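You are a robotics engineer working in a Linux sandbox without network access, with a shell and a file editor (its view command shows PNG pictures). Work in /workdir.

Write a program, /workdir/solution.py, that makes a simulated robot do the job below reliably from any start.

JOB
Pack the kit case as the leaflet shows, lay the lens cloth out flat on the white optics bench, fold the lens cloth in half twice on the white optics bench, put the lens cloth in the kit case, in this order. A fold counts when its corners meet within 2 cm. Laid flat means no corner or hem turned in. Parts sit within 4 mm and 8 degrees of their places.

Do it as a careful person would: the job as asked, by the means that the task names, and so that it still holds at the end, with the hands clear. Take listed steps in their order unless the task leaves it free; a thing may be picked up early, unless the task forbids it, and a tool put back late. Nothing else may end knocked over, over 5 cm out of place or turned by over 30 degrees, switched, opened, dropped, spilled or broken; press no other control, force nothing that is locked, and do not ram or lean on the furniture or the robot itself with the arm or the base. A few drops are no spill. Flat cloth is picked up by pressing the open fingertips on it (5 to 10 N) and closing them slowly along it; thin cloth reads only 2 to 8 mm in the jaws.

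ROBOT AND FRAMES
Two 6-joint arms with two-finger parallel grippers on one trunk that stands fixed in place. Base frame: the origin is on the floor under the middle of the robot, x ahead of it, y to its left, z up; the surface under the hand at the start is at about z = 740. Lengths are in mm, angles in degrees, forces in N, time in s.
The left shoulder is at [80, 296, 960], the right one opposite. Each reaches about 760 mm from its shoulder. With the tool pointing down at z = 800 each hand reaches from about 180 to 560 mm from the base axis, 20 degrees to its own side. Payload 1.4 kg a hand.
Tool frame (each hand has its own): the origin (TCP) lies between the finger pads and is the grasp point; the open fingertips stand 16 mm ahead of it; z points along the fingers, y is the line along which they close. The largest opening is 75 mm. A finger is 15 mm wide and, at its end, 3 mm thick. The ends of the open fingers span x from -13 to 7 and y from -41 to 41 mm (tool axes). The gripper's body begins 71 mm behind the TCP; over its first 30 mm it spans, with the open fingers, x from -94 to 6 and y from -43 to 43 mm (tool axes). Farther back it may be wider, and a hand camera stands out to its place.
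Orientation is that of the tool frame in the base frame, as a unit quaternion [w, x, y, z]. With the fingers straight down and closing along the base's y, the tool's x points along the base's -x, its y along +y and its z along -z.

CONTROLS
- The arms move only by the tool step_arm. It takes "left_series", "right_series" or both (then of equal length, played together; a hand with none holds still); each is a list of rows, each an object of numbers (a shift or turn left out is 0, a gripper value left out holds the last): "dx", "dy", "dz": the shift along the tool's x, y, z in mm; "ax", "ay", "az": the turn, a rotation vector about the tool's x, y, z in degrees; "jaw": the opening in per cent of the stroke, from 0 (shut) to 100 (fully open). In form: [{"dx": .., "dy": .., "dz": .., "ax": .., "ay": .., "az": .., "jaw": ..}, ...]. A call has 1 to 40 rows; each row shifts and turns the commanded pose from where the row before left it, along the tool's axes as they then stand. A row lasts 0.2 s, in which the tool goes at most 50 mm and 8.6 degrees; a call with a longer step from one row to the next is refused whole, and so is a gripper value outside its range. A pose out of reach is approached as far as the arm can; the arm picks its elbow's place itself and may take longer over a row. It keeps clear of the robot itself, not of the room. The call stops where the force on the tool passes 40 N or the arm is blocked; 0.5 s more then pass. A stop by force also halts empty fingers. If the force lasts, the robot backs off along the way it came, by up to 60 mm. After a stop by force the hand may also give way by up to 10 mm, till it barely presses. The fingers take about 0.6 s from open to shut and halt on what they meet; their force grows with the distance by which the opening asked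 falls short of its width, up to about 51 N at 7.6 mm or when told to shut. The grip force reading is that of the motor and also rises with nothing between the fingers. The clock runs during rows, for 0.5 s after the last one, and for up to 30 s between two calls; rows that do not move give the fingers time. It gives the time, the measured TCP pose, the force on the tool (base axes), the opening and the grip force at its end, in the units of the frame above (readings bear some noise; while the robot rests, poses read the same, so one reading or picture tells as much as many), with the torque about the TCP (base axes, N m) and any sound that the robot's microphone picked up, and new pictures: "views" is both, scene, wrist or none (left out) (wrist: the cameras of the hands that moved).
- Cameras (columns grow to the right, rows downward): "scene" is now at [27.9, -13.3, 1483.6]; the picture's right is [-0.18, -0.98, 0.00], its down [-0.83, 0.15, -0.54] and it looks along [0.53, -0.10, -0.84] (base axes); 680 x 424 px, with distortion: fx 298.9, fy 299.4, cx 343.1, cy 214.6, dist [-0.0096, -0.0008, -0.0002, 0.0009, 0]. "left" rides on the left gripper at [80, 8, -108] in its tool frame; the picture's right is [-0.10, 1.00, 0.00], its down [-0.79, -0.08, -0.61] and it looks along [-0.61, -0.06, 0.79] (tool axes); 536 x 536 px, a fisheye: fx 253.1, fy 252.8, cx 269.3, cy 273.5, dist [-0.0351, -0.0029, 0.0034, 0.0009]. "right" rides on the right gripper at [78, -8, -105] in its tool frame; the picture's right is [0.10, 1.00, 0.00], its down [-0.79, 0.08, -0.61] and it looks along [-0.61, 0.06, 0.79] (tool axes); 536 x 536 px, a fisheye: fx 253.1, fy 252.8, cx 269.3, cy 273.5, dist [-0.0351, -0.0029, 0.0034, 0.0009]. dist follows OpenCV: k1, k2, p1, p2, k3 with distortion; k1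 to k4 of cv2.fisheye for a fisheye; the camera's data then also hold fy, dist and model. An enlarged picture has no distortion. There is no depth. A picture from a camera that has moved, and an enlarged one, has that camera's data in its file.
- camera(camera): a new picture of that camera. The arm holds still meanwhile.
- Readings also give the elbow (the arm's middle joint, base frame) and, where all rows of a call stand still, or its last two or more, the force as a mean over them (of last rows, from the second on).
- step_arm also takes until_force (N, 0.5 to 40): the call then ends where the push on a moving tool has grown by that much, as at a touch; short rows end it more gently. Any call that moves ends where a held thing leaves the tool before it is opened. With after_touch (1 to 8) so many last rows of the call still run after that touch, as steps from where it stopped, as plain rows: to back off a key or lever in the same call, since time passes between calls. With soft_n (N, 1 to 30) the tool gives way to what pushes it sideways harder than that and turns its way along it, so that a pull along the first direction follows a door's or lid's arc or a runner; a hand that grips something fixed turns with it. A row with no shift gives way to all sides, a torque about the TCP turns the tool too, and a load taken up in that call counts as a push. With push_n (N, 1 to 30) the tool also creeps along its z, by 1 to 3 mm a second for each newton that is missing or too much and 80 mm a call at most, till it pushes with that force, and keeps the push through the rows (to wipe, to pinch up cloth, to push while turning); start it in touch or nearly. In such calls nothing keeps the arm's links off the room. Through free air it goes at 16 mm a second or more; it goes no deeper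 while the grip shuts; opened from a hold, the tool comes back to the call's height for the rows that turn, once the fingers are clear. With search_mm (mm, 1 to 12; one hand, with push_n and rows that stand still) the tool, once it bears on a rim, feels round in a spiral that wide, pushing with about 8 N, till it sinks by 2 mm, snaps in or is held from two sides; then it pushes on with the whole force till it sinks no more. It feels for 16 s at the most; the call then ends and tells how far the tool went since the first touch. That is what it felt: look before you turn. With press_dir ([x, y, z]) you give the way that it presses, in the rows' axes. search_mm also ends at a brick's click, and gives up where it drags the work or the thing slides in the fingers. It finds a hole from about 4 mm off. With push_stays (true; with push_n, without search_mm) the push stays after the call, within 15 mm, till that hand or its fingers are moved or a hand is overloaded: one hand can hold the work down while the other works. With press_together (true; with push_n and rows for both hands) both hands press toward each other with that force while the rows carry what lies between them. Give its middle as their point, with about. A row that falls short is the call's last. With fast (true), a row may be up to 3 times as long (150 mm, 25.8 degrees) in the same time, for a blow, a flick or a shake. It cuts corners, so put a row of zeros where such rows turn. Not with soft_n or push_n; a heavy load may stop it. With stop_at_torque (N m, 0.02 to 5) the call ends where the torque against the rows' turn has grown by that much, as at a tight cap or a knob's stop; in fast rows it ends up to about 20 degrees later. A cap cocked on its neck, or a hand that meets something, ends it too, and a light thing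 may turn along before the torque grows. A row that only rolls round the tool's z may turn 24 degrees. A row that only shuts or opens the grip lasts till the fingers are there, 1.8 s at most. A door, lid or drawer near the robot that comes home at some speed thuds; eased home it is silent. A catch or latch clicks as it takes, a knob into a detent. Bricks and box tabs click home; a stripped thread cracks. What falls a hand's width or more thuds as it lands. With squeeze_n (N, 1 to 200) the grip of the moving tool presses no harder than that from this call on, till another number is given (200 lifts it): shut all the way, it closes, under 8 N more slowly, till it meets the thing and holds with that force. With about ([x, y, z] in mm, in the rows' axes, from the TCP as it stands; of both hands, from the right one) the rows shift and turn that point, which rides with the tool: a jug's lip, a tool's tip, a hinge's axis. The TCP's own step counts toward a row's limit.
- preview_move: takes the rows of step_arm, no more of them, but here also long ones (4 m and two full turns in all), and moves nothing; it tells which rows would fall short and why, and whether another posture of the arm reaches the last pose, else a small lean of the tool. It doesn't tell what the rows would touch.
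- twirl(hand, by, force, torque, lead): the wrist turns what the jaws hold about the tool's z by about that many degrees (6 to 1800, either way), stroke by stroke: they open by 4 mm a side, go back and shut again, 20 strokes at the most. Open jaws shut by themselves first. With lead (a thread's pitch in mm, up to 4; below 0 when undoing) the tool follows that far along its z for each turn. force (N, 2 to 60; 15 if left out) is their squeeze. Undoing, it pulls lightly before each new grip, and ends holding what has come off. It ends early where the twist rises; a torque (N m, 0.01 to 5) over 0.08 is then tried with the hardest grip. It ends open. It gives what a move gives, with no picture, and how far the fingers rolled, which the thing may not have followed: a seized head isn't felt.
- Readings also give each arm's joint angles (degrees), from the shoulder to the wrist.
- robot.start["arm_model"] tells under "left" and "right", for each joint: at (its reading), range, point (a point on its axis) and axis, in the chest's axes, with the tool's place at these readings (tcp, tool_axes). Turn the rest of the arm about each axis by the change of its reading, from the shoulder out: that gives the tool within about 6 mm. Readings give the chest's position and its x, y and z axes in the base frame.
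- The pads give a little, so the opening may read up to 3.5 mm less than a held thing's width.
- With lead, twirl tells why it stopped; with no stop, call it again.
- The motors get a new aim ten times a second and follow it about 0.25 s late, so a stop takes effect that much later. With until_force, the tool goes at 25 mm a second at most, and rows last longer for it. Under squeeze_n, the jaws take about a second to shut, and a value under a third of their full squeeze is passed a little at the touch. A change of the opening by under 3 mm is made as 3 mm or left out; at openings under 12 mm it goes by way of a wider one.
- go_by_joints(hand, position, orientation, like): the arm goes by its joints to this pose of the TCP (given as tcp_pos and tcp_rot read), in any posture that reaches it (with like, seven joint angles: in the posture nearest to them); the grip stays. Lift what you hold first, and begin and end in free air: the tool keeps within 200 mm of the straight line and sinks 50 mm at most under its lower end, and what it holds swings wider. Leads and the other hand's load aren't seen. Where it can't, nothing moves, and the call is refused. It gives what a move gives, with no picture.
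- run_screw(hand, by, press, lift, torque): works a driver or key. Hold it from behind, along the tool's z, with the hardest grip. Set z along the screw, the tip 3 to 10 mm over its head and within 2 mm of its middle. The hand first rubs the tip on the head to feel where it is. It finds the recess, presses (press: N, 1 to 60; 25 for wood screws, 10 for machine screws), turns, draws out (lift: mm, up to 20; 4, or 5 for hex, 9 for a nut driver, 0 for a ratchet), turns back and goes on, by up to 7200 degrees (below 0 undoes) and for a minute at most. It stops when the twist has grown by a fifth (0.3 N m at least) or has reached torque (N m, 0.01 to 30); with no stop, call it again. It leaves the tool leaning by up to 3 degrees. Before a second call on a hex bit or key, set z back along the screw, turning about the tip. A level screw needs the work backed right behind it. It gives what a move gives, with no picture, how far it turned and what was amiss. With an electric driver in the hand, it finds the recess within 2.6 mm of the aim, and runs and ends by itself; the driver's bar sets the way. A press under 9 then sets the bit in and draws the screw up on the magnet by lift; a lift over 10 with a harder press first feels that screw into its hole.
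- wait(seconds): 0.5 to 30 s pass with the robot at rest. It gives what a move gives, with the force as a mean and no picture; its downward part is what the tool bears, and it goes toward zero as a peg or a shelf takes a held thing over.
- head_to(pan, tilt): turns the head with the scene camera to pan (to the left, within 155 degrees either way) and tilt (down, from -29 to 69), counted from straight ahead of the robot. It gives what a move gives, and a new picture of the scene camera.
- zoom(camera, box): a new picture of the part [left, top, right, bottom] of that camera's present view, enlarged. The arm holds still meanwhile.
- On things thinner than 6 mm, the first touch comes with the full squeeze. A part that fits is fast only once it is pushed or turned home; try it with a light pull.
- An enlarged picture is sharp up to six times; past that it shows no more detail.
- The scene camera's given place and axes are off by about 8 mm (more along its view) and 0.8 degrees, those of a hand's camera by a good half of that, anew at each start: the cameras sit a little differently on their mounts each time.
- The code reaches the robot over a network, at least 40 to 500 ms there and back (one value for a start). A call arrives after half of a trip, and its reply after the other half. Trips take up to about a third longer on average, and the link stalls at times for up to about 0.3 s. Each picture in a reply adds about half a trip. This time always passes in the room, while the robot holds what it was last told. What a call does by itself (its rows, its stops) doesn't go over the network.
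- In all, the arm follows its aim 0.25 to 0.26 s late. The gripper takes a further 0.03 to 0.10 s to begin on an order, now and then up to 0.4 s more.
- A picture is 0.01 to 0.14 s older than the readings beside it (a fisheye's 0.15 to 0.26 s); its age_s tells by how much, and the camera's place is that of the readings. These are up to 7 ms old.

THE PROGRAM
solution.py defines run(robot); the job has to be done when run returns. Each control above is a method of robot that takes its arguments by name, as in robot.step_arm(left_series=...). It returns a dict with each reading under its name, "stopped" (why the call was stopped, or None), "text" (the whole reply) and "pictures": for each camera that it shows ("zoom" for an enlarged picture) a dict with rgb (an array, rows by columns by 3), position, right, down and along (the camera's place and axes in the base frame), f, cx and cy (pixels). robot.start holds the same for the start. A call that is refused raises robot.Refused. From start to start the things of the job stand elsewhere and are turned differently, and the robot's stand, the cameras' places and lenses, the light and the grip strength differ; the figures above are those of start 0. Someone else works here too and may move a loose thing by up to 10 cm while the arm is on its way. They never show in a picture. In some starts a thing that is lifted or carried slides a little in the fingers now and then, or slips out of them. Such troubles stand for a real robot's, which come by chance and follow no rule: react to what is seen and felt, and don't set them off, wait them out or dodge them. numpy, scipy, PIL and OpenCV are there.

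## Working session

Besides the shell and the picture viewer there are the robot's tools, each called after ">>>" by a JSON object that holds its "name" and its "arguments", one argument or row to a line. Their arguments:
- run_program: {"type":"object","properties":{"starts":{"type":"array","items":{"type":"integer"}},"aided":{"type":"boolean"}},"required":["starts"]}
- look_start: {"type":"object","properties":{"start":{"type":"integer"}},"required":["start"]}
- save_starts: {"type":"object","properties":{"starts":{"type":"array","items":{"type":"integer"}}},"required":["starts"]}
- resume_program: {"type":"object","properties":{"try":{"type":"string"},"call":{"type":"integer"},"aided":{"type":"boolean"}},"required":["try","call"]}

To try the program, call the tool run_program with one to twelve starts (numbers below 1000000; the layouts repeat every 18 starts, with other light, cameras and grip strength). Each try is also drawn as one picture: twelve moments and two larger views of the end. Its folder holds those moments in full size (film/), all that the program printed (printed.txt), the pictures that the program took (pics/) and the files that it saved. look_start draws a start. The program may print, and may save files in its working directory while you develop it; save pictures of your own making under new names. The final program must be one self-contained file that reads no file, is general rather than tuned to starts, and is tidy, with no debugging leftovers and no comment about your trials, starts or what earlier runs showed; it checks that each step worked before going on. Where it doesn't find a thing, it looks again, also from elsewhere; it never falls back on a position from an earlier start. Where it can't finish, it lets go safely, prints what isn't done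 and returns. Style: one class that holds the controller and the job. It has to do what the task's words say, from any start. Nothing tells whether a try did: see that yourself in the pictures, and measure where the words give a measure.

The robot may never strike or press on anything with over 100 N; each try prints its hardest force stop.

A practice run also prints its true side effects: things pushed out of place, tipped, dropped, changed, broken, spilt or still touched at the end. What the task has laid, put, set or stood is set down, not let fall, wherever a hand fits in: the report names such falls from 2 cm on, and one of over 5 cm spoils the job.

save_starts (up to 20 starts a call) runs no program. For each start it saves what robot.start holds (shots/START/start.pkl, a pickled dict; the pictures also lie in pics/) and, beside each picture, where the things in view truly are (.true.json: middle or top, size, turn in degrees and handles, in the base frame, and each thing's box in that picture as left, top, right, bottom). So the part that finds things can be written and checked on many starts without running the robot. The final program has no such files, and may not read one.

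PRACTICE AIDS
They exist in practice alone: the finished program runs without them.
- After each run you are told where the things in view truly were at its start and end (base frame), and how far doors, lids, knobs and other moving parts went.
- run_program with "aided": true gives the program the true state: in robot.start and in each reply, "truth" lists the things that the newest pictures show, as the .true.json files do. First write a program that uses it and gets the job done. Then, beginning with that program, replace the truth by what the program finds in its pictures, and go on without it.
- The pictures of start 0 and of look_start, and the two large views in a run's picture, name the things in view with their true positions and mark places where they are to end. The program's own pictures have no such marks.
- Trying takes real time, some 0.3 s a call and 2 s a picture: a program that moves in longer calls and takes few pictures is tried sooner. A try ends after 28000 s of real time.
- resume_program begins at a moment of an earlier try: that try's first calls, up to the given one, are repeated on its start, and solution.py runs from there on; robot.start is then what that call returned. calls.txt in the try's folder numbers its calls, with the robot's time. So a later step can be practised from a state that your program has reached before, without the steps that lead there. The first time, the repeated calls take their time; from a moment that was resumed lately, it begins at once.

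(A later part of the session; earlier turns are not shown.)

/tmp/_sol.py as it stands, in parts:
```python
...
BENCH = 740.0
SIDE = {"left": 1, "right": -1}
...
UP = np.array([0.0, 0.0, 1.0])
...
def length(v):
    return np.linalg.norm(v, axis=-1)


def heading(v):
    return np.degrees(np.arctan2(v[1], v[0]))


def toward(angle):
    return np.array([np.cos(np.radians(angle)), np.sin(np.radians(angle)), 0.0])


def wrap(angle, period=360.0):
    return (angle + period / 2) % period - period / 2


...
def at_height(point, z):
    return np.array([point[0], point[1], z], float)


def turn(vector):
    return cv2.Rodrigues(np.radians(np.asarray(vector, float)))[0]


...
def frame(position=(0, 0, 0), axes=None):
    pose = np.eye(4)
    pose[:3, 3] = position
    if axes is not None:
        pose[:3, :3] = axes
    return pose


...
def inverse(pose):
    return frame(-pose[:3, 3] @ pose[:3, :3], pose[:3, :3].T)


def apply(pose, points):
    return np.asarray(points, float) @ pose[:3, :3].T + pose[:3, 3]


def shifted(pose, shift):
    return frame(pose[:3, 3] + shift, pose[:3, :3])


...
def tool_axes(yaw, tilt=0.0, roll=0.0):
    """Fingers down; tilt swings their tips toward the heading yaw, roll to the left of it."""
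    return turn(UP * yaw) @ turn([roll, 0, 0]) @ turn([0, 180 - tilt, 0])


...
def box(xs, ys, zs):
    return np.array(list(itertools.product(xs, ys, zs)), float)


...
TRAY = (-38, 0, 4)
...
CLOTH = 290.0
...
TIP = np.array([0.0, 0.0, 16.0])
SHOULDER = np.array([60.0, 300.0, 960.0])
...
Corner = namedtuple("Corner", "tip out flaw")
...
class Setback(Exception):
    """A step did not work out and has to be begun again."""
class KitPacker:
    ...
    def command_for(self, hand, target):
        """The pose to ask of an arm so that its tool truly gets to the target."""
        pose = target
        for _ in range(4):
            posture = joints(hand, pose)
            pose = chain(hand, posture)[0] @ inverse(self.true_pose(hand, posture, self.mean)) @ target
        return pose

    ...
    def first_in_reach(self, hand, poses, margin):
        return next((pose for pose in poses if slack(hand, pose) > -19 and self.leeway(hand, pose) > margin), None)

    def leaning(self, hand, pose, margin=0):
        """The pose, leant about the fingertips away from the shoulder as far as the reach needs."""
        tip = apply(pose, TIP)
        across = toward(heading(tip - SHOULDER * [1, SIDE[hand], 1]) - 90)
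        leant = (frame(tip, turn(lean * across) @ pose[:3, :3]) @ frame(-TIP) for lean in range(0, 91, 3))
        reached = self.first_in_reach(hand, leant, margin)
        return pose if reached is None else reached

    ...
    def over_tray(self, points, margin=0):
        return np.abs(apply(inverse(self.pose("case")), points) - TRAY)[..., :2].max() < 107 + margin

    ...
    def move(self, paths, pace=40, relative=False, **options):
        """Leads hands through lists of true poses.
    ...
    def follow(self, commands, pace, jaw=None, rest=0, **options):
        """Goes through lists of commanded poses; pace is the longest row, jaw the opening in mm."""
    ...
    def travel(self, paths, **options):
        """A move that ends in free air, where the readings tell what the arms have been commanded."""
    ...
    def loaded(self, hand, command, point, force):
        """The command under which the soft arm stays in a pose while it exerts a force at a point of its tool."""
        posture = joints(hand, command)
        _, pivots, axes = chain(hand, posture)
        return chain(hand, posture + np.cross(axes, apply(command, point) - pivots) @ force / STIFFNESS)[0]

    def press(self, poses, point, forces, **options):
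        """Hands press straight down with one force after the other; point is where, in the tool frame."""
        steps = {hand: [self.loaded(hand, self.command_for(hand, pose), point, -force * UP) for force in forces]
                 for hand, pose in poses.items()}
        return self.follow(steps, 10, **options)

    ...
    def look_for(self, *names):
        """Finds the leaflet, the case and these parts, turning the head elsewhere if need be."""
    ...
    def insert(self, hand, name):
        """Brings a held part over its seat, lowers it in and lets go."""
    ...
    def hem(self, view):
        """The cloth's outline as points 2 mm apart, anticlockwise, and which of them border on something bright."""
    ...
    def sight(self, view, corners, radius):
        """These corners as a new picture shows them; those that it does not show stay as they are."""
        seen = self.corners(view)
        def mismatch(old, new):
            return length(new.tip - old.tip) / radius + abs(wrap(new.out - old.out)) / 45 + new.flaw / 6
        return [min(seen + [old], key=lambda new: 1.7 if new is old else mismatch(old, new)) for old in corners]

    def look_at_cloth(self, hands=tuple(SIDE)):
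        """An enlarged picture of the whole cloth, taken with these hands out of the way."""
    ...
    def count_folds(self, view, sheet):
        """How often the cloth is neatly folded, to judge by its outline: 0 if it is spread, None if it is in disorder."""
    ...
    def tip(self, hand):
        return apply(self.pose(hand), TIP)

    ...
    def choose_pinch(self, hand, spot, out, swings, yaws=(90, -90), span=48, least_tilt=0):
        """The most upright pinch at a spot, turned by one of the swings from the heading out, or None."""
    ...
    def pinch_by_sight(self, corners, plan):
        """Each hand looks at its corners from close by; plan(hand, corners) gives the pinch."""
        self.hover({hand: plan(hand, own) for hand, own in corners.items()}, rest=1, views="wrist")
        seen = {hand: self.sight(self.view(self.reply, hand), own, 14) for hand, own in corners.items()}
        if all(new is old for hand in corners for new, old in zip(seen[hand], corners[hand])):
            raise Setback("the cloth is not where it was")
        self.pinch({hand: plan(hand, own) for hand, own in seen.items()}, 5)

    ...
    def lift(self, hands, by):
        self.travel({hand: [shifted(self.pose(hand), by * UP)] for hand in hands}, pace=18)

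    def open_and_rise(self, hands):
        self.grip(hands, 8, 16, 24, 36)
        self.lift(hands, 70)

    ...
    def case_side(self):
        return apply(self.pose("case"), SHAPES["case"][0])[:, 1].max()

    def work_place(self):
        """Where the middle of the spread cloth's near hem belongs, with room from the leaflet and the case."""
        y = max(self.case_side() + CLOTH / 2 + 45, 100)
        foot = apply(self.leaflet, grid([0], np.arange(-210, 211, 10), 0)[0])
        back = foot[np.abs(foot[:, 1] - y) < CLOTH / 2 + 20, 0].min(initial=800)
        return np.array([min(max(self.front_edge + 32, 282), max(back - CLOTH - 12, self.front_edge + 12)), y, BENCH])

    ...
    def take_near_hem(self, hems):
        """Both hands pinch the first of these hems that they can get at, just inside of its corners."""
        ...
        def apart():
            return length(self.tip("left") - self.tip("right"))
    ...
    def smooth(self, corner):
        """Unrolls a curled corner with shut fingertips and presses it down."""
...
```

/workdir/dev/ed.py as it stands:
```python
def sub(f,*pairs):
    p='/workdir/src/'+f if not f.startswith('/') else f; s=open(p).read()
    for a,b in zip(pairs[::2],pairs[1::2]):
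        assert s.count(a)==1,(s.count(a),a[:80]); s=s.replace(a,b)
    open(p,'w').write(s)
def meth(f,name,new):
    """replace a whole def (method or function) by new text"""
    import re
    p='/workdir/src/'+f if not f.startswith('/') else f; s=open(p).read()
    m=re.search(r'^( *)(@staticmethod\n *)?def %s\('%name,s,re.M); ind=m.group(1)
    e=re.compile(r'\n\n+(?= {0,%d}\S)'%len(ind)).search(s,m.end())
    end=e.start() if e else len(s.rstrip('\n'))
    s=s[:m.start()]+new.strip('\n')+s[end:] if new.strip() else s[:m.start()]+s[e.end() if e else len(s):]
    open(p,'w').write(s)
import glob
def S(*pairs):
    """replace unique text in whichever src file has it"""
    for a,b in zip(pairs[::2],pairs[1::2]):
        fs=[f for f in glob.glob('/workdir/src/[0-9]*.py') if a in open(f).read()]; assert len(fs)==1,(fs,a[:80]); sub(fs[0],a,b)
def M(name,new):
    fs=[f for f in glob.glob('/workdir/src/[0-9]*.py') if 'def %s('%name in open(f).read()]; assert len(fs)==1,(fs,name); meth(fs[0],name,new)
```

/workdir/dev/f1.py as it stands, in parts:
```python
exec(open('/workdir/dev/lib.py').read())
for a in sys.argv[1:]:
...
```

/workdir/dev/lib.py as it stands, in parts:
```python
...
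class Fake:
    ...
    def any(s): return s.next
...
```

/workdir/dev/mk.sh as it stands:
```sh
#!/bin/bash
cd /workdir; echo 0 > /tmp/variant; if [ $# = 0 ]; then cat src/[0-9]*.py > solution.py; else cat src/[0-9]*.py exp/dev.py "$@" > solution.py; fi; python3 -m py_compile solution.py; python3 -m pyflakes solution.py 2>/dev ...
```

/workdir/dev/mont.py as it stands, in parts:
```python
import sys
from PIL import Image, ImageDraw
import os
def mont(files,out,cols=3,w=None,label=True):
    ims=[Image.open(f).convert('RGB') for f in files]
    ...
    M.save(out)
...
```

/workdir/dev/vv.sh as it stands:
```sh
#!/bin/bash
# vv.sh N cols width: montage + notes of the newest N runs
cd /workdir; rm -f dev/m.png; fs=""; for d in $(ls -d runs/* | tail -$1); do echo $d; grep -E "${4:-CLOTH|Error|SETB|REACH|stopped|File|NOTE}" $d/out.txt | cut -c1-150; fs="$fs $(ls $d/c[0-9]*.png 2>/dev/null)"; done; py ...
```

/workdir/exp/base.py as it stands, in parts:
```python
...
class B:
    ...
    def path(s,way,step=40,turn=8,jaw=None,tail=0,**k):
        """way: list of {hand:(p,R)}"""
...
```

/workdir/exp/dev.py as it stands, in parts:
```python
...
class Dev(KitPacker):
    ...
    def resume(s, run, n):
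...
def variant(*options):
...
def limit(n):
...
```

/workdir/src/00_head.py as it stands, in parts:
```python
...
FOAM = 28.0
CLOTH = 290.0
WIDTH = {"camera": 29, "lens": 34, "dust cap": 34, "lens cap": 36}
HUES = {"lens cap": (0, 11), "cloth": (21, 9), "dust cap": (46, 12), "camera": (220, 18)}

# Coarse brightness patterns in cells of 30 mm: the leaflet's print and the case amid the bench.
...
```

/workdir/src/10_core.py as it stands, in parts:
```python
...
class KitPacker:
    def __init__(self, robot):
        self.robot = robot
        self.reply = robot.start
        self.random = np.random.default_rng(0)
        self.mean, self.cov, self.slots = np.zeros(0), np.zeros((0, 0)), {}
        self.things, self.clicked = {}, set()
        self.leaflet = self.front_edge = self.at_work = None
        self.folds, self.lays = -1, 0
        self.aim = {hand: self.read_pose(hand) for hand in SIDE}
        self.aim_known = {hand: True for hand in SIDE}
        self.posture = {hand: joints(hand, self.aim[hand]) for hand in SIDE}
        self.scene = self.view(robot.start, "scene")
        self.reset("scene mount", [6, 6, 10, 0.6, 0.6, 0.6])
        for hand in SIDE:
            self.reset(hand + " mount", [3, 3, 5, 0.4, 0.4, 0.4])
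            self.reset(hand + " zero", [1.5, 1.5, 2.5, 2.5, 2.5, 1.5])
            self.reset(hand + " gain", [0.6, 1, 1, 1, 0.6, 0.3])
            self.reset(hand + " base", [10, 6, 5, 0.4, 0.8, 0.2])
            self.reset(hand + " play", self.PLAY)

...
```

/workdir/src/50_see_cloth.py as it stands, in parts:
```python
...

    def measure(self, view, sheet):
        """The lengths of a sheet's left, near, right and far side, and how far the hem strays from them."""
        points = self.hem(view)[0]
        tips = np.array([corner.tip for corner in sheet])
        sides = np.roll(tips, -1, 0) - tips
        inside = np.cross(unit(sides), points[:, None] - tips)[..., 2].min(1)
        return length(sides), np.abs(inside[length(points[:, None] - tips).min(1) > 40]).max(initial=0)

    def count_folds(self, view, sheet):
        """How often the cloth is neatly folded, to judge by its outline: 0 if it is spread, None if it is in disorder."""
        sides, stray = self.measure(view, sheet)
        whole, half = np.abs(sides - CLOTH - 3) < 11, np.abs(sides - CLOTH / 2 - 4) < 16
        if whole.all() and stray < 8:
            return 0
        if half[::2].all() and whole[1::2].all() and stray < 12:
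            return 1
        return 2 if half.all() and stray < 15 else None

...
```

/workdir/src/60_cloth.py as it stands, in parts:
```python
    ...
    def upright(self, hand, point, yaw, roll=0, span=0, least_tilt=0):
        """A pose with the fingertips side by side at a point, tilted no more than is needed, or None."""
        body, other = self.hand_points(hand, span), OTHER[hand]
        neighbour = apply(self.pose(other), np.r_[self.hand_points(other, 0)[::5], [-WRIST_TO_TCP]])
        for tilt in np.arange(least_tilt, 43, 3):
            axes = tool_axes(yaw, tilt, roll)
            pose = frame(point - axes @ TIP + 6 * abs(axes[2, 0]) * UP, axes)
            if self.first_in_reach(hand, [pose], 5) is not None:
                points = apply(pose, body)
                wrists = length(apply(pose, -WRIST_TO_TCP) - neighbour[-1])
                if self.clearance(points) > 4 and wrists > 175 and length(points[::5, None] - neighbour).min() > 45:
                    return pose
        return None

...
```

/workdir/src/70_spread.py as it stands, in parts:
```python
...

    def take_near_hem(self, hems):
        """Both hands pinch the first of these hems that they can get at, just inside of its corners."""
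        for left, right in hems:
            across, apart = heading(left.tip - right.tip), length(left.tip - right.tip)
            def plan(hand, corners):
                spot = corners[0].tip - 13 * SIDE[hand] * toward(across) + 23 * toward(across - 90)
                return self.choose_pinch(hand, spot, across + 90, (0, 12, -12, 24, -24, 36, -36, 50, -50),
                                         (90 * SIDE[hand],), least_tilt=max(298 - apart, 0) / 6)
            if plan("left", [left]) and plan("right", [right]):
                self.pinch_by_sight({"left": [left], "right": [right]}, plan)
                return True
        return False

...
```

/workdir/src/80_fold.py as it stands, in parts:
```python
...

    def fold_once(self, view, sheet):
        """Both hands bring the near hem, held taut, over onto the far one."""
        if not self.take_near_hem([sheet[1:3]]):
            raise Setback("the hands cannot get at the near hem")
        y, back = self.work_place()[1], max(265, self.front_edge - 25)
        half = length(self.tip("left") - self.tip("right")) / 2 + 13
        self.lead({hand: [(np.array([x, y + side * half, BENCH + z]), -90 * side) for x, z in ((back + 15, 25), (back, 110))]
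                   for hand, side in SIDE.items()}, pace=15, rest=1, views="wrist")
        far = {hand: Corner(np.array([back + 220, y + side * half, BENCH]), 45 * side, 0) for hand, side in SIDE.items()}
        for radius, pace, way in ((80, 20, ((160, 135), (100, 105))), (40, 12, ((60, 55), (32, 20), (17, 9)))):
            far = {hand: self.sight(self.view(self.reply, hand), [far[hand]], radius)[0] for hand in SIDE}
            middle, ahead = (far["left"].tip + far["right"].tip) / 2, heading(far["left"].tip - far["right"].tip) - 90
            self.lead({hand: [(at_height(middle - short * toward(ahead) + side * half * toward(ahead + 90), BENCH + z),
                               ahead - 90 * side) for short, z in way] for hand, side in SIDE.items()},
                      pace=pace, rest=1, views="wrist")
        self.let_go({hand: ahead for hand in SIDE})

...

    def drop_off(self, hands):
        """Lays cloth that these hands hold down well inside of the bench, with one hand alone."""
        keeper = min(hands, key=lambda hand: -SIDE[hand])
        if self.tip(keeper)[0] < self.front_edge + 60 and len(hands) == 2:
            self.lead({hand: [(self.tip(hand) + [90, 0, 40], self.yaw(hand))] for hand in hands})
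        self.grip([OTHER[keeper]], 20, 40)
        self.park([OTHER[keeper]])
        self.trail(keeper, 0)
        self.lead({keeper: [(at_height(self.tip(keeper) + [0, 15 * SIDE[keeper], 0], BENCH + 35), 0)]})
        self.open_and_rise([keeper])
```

```bash
cd /workdir
cat > dev/p3.py <<'E'
import sys; sys.path.insert(0,'/workdir/dev')
from ed import *
s=open('/workdir/src/80_fold.py').read()
a=s.index('    def fold_once'); b=s.index('    def drop_off')
s=s[:a]+'''    def fold(self, view, sheet):
        """Both hands draw the cloth nearer by its near hem, then bring that over onto the far one.

        The height of the arc sets the crease. The hands keep to the cloth's own axis, for it slides easily.
        """
        if not self.take_near_hem([sheet[1:3]], INSET[self.folds]):
            raise Setback("the hands cannot get at the near hem")
        ahead, starts = self.axis(sheet), {hand: at_height(self.tip(hand), BENCH) for hand in SIDE}
        least_tilt = self.tilt_apart(length(starts["left"] - starts["right"]))
        def both(way, **options):
            return self.lead({hand: [(starts[hand] + run * toward(ahead) + z * UP, ahead - 90 * side) for run, z in way]
                              for hand, side in SIDE.items()}, least_tilt=least_tilt, rest=1, views="wrist", **options)
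        back = max(265, self.front_edge - 25) - min(start[0] for start in starts.values())
        both([(back / 2, 25), (back, 110)], pace=15)
        far = back + 220
        for radius, way in ARC[self.folds]:
            guesses = {hand: Corner(starts[hand] + far * toward(ahead) + 15 * side * toward(ahead + 90), ahead + 45 * side, 0)
                       for hand, side in SIDE.items()}
            far += np.mean([(self.sight(self.view(self.reply, hand), [guess], radius)[0].tip - guess.tip) @ toward(ahead)
                            for hand, guess in guesses.items()])
            both([(far - short, z) for short, z in way], pace=16)
        self.open_and_rise(SIDE)
        self.crease = ahead + 180

    def slide(self, sheet, goal, by):
        """Both hands press on the folded cloth and turn it while they move its middle to the goal."""
        tips = np.array([corner.tip for corner in sheet])
        middle, axes = tips.mean(0), turn(self.axis(sheet) * UP)
        reach = np.minimum(np.abs((tips - middle) @ axes).mean(0) - 27, 90) * [1, 1, 0]
        arm = max((axes @ (reach * signs) for signs in box((1, -1), (1, -1), (0,))), key=lambda v: v @ toward(90 - by / 2))
        ways = {}
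        for hand, side in SIDE.items():
            bearing = heading((middle + goal) / 2 - SHOULDER * [1, side, 1])
            yaw = bearing + np.clip(wrap(heading(-side * arm) + by / 2 - bearing), -48, 48)
            shares = np.linspace(0, 1, 16)
            points = [at_height(middle + share * (goal - middle) + side * turn(share * by * UP) @ arm, BENCH + 5) for share in shares]
            ways[hand] = [self.tilted(hand, point, yaw + (share - 0.5) * by, self.tilt_apart(2 * length(arm)))
                          for point, share in zip(points, shares)]
        self.travel({hand: [shifted(way[0], lift * UP) for lift in (100, 25)] for hand, way in ways.items()}, jaw=30)
        self.move({hand: way[:1] for hand, way in ways.items()}, pace=10, relative=True)
        self.follow({hand: [self.loaded(hand, self.command_for(hand, pose), TIP, -5 * UP) for pose in way]
                     for hand, way in ways.items()}, 10, rest=1)
        self.press({hand: self.pose(hand) for hand in SIDE}, TIP, [4, 0])
        self.lift(SIDE, 70)
        self.crease += by

    def stow(self, view, sheet):
        """Draws the folded cloth by its spine over the tray's wall; if it hung free, its inner half would fall out."""
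        def plan(hand, corners):
            near, far = (corner.tip for corner in corners)
            out = heading(far - near) - 90
            return self.choose_pinch(hand, (near + far) / 2 - 25 * toward(out), out, (0, 12, -12), (90,), 45)
        self.look_for()
        self.pinch_by_sight({"right": [sheet.near_right, sheet.far_right]}, plan)
        tray = self.pose("case") @ frame(TRAY)
        ahead, start = heading(tray[:3, 0]), apply(inverse(tray), self.tip("right"))
        way = [start + 12 * UP] + [(0, y, z) for y, z in ((240, 22), (165, 32), (130, 58), (80, 58), (40, 51), (-10, 41), (-55, 18))
                                   if y < start[1] - 10]
        self.lead({"right": [(apply(tray, point), ahead) for point in way]}, pace=18)
        self.open_and_rise(["right"])

    def out_of_place(self, sheet):
        """Where the folded cloth has to go and by how much it has to turn for the next step, or None if it lies well."""
        self.crease += wrap(self.axis(sheet) - self.crease, 90)
        tray = apply(self.pose("case"), TRAY)
        x, facing = (self.work_place()[0] + CLOTH / 2, 90) if self.folds == 1 else (tray[0], -90)
        goal, by = np.array([x, max(self.case_side() + 150, 0), BENCH]), wrap(facing - self.crease)
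        miss = np.abs(goal - np.mean([corner.tip for corner in sheet], 0))
        return (goal, 1.06 * by) if abs(by) > 12 or miss[0] > 18 * self.folds or miss[1] > 45 else None

    def put_cloth_away(self):
        """Looks at the cloth after every step, and takes the step that its state calls for."""
        smoothed = False
        for _ in range(24):
            view = self.look_at_cloth()
            sheet = self.sheet(view)
            folds = self.count_folds(view, sheet)
            self.folds = -1 if folds is None or folds > self.folds + 1 else folds
            if self.folds == 2 and self.over_tray(self.hem(view)[0], 8):
                return
            curled = [corner for corner in sheet if corner.flaw > 9] if self.folds == 0 and not smoothed else []
            smoothed = len(curled) > 0
            shift = self.out_of_place(sheet) if self.folds > 0 else None
            for corner in curled:
                self.smooth(corner)
            if shift:
                self.slide(sheet, *shift)
            elif not smoothed:
                (self.spread, self.fold, self.fold, self.stow)[self.folds + 1](view, sheet)
        raise Setback("the cloth does not stay in shape")

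'''+s[b:]
open('/workdir/src/80_fold.py','w').write(s)
S('''CLOTH = 290.0
''','''CLOTH = 290.0
INSET = (16, 20)
ARC = [((60, ((155, 128), (100, 108))), (30, ((58, 72), (33, 38))))] * 2
''')
M('lead','''
    @staticmethod
    def tilt_apart(apart):
        """The least tilt that keeps two hands clear of each other, if they face each other this far apart."""
        return np.clip((272 - apart) / 4.8, 0, 36)

    def tilted(self, hand, point, yaw, least_tilt):
        """A pose with the fingertips at a point, tilted or leant as the reach needs."""
        bearing = heading(point - SHOULDER * [1, SIDE[hand], 1])
        yaw = bearing + np.clip(yaw - bearing, -102, 102)
        poses = [frame(point, tool_axes(yaw, tilt)) @ frame(-TIP) for tilt in np.arange(max(least_tilt, 6), 38, 3)]
        pose = self.first_in_reach(hand, poses, 5)
        far = length(point - SHOULDER * [1, SIDE[hand], 1]) > 450
        return self.leaning(hand, poses[-1 if far else 0], 5) if pose is None else pose

    def lead(self, ways, pace=30, least_tilt=0, **options):
        """Leads fingertips that hold cloth through lists of points, each with a yaw."""
        paths = {hand: [self.tilted(hand, point, yaw, least_tilt) for point, yaw in way] for hand, way in ways.items()}
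        self.travel(paths, pace=pace, **options)
        if not all(map(self.holds_cloth, ways)):
            raise Setback("the cloth slipped out of the fingers")
''')
M('let_go','')
S('''def take_near_hem(self, hems):''','''def take_near_hem(self, hems, inset=13):''',
  '''corners[0].tip - 13 * SIDE[hand]''','''corners[0].tip - inset * SIDE[hand]''',
  '''least_tilt=max(298 - apart, 0) / 6)''','''least_tilt=self.tilt_apart(apart - 2 * inset))''',
  '''length(points[::5, None] - neighbour).min() > 45''','''length(points[::5, None] - neighbour).min() > 45 - least_tilt''',
  '''self.folds, self.lays = -1, 0''','''self.folds, self.lays, self.crease = -1, 0, 180''',
  '''        if half[::2].all() and whole[1::2].all() and stray < 12:''','''        if any(half[i::2].all() and whole[1 - i::2].all() for i in (0, 1)) and stray < 12:''',
  '''    def measure(self, view, sheet):''','''    @staticmethod
    def axis(sheet):
        """The heading from a sheet's near side to its far side, to judge by all four sides."""
        far_left, near_left, near_right, far_right = (corner.tip for corner in sheet)
        ahead, left = far_left + far_right - near_left - near_right, far_left + near_left - far_right - near_right
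        return heading(ahead + np.cross(left, UP))

    def measure(self, view, sheet):''')
E
python3 dev/p3.py
cat >> exp/dev.py <<'E'
def flat_run(k, *cases, calls=75):
    run, n, *rest = variant(*cases); k.resume('065_start%d' % run if isinstance(run, int) else run, n); limit(n + calls)
    for d in rest: globals().update(d)
    k.put_cloth_away()
E
cat > exp/e36.py <<'E'
def main(k): flat_run(k,(25,160),(2,133))
E
dev/mk.sh exp/e36.py
```

```text
(no output)
```

>>> {"name": "resume_program", "arguments": {
  "try": "065_start25",
  "call": 160,
  "aided": true
}}

```text
start 25: the program ran to its end; ended at 402 s after 22 calls; force stops 0; side effects: none; picture: runs/068_start25/film.png
truly, at the start (base frame, mm): vision camera middle [530.0, -49.0, 765.0], turned -51.0 degrees; camera lens middle [507.0, 56.0, 765.0], turned 70.0 degrees; dust cap middle [471.0, -36.0, 748.0], turned 99.0 degrees; lens cap middle [395.0, -24.0, 748.0], turned -153.0 degrees; lens cloth middle [546.0, 426.0, 757.0], its own corners [[537.0, 491.0, 741.0], [550.0, 400.0, 741.0], [563.0, 292.0, 741.0], [617.0, 371.0, 742.0]], 21% lying open; white optics bench top [605.0, 70.0, 740.0], turned -90.0 degrees; kit case top [460.0, -255.0, 744.0], turned -90.0 degrees; kit case middle [498.0, -255.0, 757.0], turned -90.0 degrees
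truly, at the end (base frame, mm): vision camera middle [606.0, -203.0, 769.0], turned -90.0 degrees; camera lens middle [607.0, -309.0, 769.0], turned 28.0 degrees; dust cap middle [606.0, -203.0, 798.0], turned 84.0 degrees; lens cap middle [607.0, -309.0, 796.0], turned 165.0 degrees; lens cloth middle [490.0, 6.0, 743.0], its own corners [[340.0, -51.0, 741.0], [333.0, -48.0, 742.0], [621.0, -81.0, 741.0], [635.0, -58.0, 743.0]], 50% lying open; white optics bench top [605.0, 70.0, 740.0], turned -90.0 degrees; kit case top [460.0, -255.0, 744.0], turned -90.0 degrees; leaflet middle [796.0, 112.0, 873.0], turned -93.0 degrees; kit case middle [498.0, -255.0, 757.0], turned -90.0 degrees
```

>>> {"name": "resume_program", "arguments": {
  "try": "065_start2",
  "call": 133,
  "aided": true
}}

```text
start 2: the program ran to its end; ended at 532 s after 75 calls; force stops 0; side effects: lens cloth is still touched; picture: runs/069_start2/film.png
truly, at the start (base frame, mm): vision camera middle [576.0, -184.0, 765.0], turned -124.0 degrees; camera lens middle [466.0, -75.0, 765.0], turned 121.0 degrees; dust cap middle [387.0, -229.0, 748.0], turned 40.0 degrees; lens cap middle [566.0, -73.0, 748.0], turned -89.0 degrees; lens cloth middle [431.0, 240.0, 763.0], its own corners [[408.0, 292.0, 741.0], [462.0, 242.0, 741.0], [488.0, 109.0, 741.0], [409.0, 245.0, 786.0]], 20% lying open; white optics bench top [555.0, -80.0, 740.0], turned -90.0 degrees; kit case top [410.0, -405.0, 744.0], turned -90.0 degrees; kit case middle [448.0, -405.0, 757.0], turned -90.0 degrees
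truly, at the end (base frame, mm): camera lens middle [556.0, -458.0, 769.0], turned 76.0 degrees; lens cap middle [556.0, -458.0, 796.0], turned -134.0 degrees; lens cloth middle [418.0, 87.0, 747.0], its own corners [[488.0, -59.0, 747.0], [491.0, 231.0, 747.0], [453.0, 234.0, 790.0], [459.0, -40.0, 799.0]], 50% lying open; white optics bench top [555.0, -80.0, 740.0], turned -90.0 degrees; leaflet middle [758.0, -183.0, 873.0], turned -89.0 degrees; kit case middle [448.0, -405.0, 757.0], turned -90.0 degrees
```

```bash
cd /workdir; dev/vv.sh 2 6 265 "CLOTH|Error|SETB|Setback|REACH|stopped|NOTE pinch"
```

```text
runs/068_start25
CLOTH 162 open 0.99 sides [285 291 296 291] z [2 7 1 3] seen [293 291 289 292] 2 [1 3 2 6] x 299..616
NOTE pinch 168 l [321 206 743] yaw -83 tilt 4 op 1.8 r [346 -50 742] yaw 97 tilt 5 op 1.6
CLOTH 176 open 0.51 sides [  5 288  21 295] z [1 3 1 3] seen [146 297 150 303] 5 [13  2  4  4] x 355..527
182 t402/106 l [548.6  77.  869.4] yaw -176 tilt 74 F [0 0 0] op 29.6  REACH  
182 t402/106 r [370.8 -71.6 879.4] yaw 18 tilt 14 F [1 2 1] op 29.6  REACH  
    raise Setback("the move was stopped: " + reply["stopped"])
<run_path>.Setback: the move was stopped: out of reach
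runs/069_start2
CLOTH 135 open 0.99 sides [296 297 288 289] z [ 1  1 13  9] seen [296 293 294 292] 2 [1 7 4 4] x 272..576
NOTE pinch 141 l [288 217 743] yaw -87 tilt 4 op 1.7 r [300 -26 743] yaw 92 tilt 4 op 1.7
CLOTH 149 open 0.46 sides [296  77 277  56] z [ 1  1 21 11] seen [131 299 130 288] 9 [0 1 9 2] x 357..499
NOTE pinch 154 l [478 -39 745] yaw -1 tilt 22 op 2.9
CLOTH 159 open 0.33 sides [255  41 261  50] z [64  2  1 77] x 303..448
NOTE pinch 164 r [434  -8 745] yaw 55 tilt 3 op 1.7
CLOTH 174 open 0.54 sides [273 277 290  48] z [31  7  1 19] seen [302 319 467  73] 235 [ 4  3 65 77] x 321..577
NOTE pinch 179 l [538 -18 743] yaw -4 tilt 28 op 1.7
CLOTH 184 open 0.40 sides [264 188 159 131] z [ 1 71  1  2] x 312..470
NOTE pinch 189 r [456  -4 743] yaw 40 tilt 5 op 1.7
CLOTH 199 open 1.00 sides [288 291 296 286] z [ 9  7 12  1] seen [285 296 287 289] 8 [1 2 2 1] x 283..581
NOTE pinch 205 l [303 223 742] yaw -90 tilt 4 op 2.0 r [308 -34 743] yaw 89 tilt 4 op 1.7
    if len(s.log) > n: raise SystemError('enough')
SystemError: enough
```

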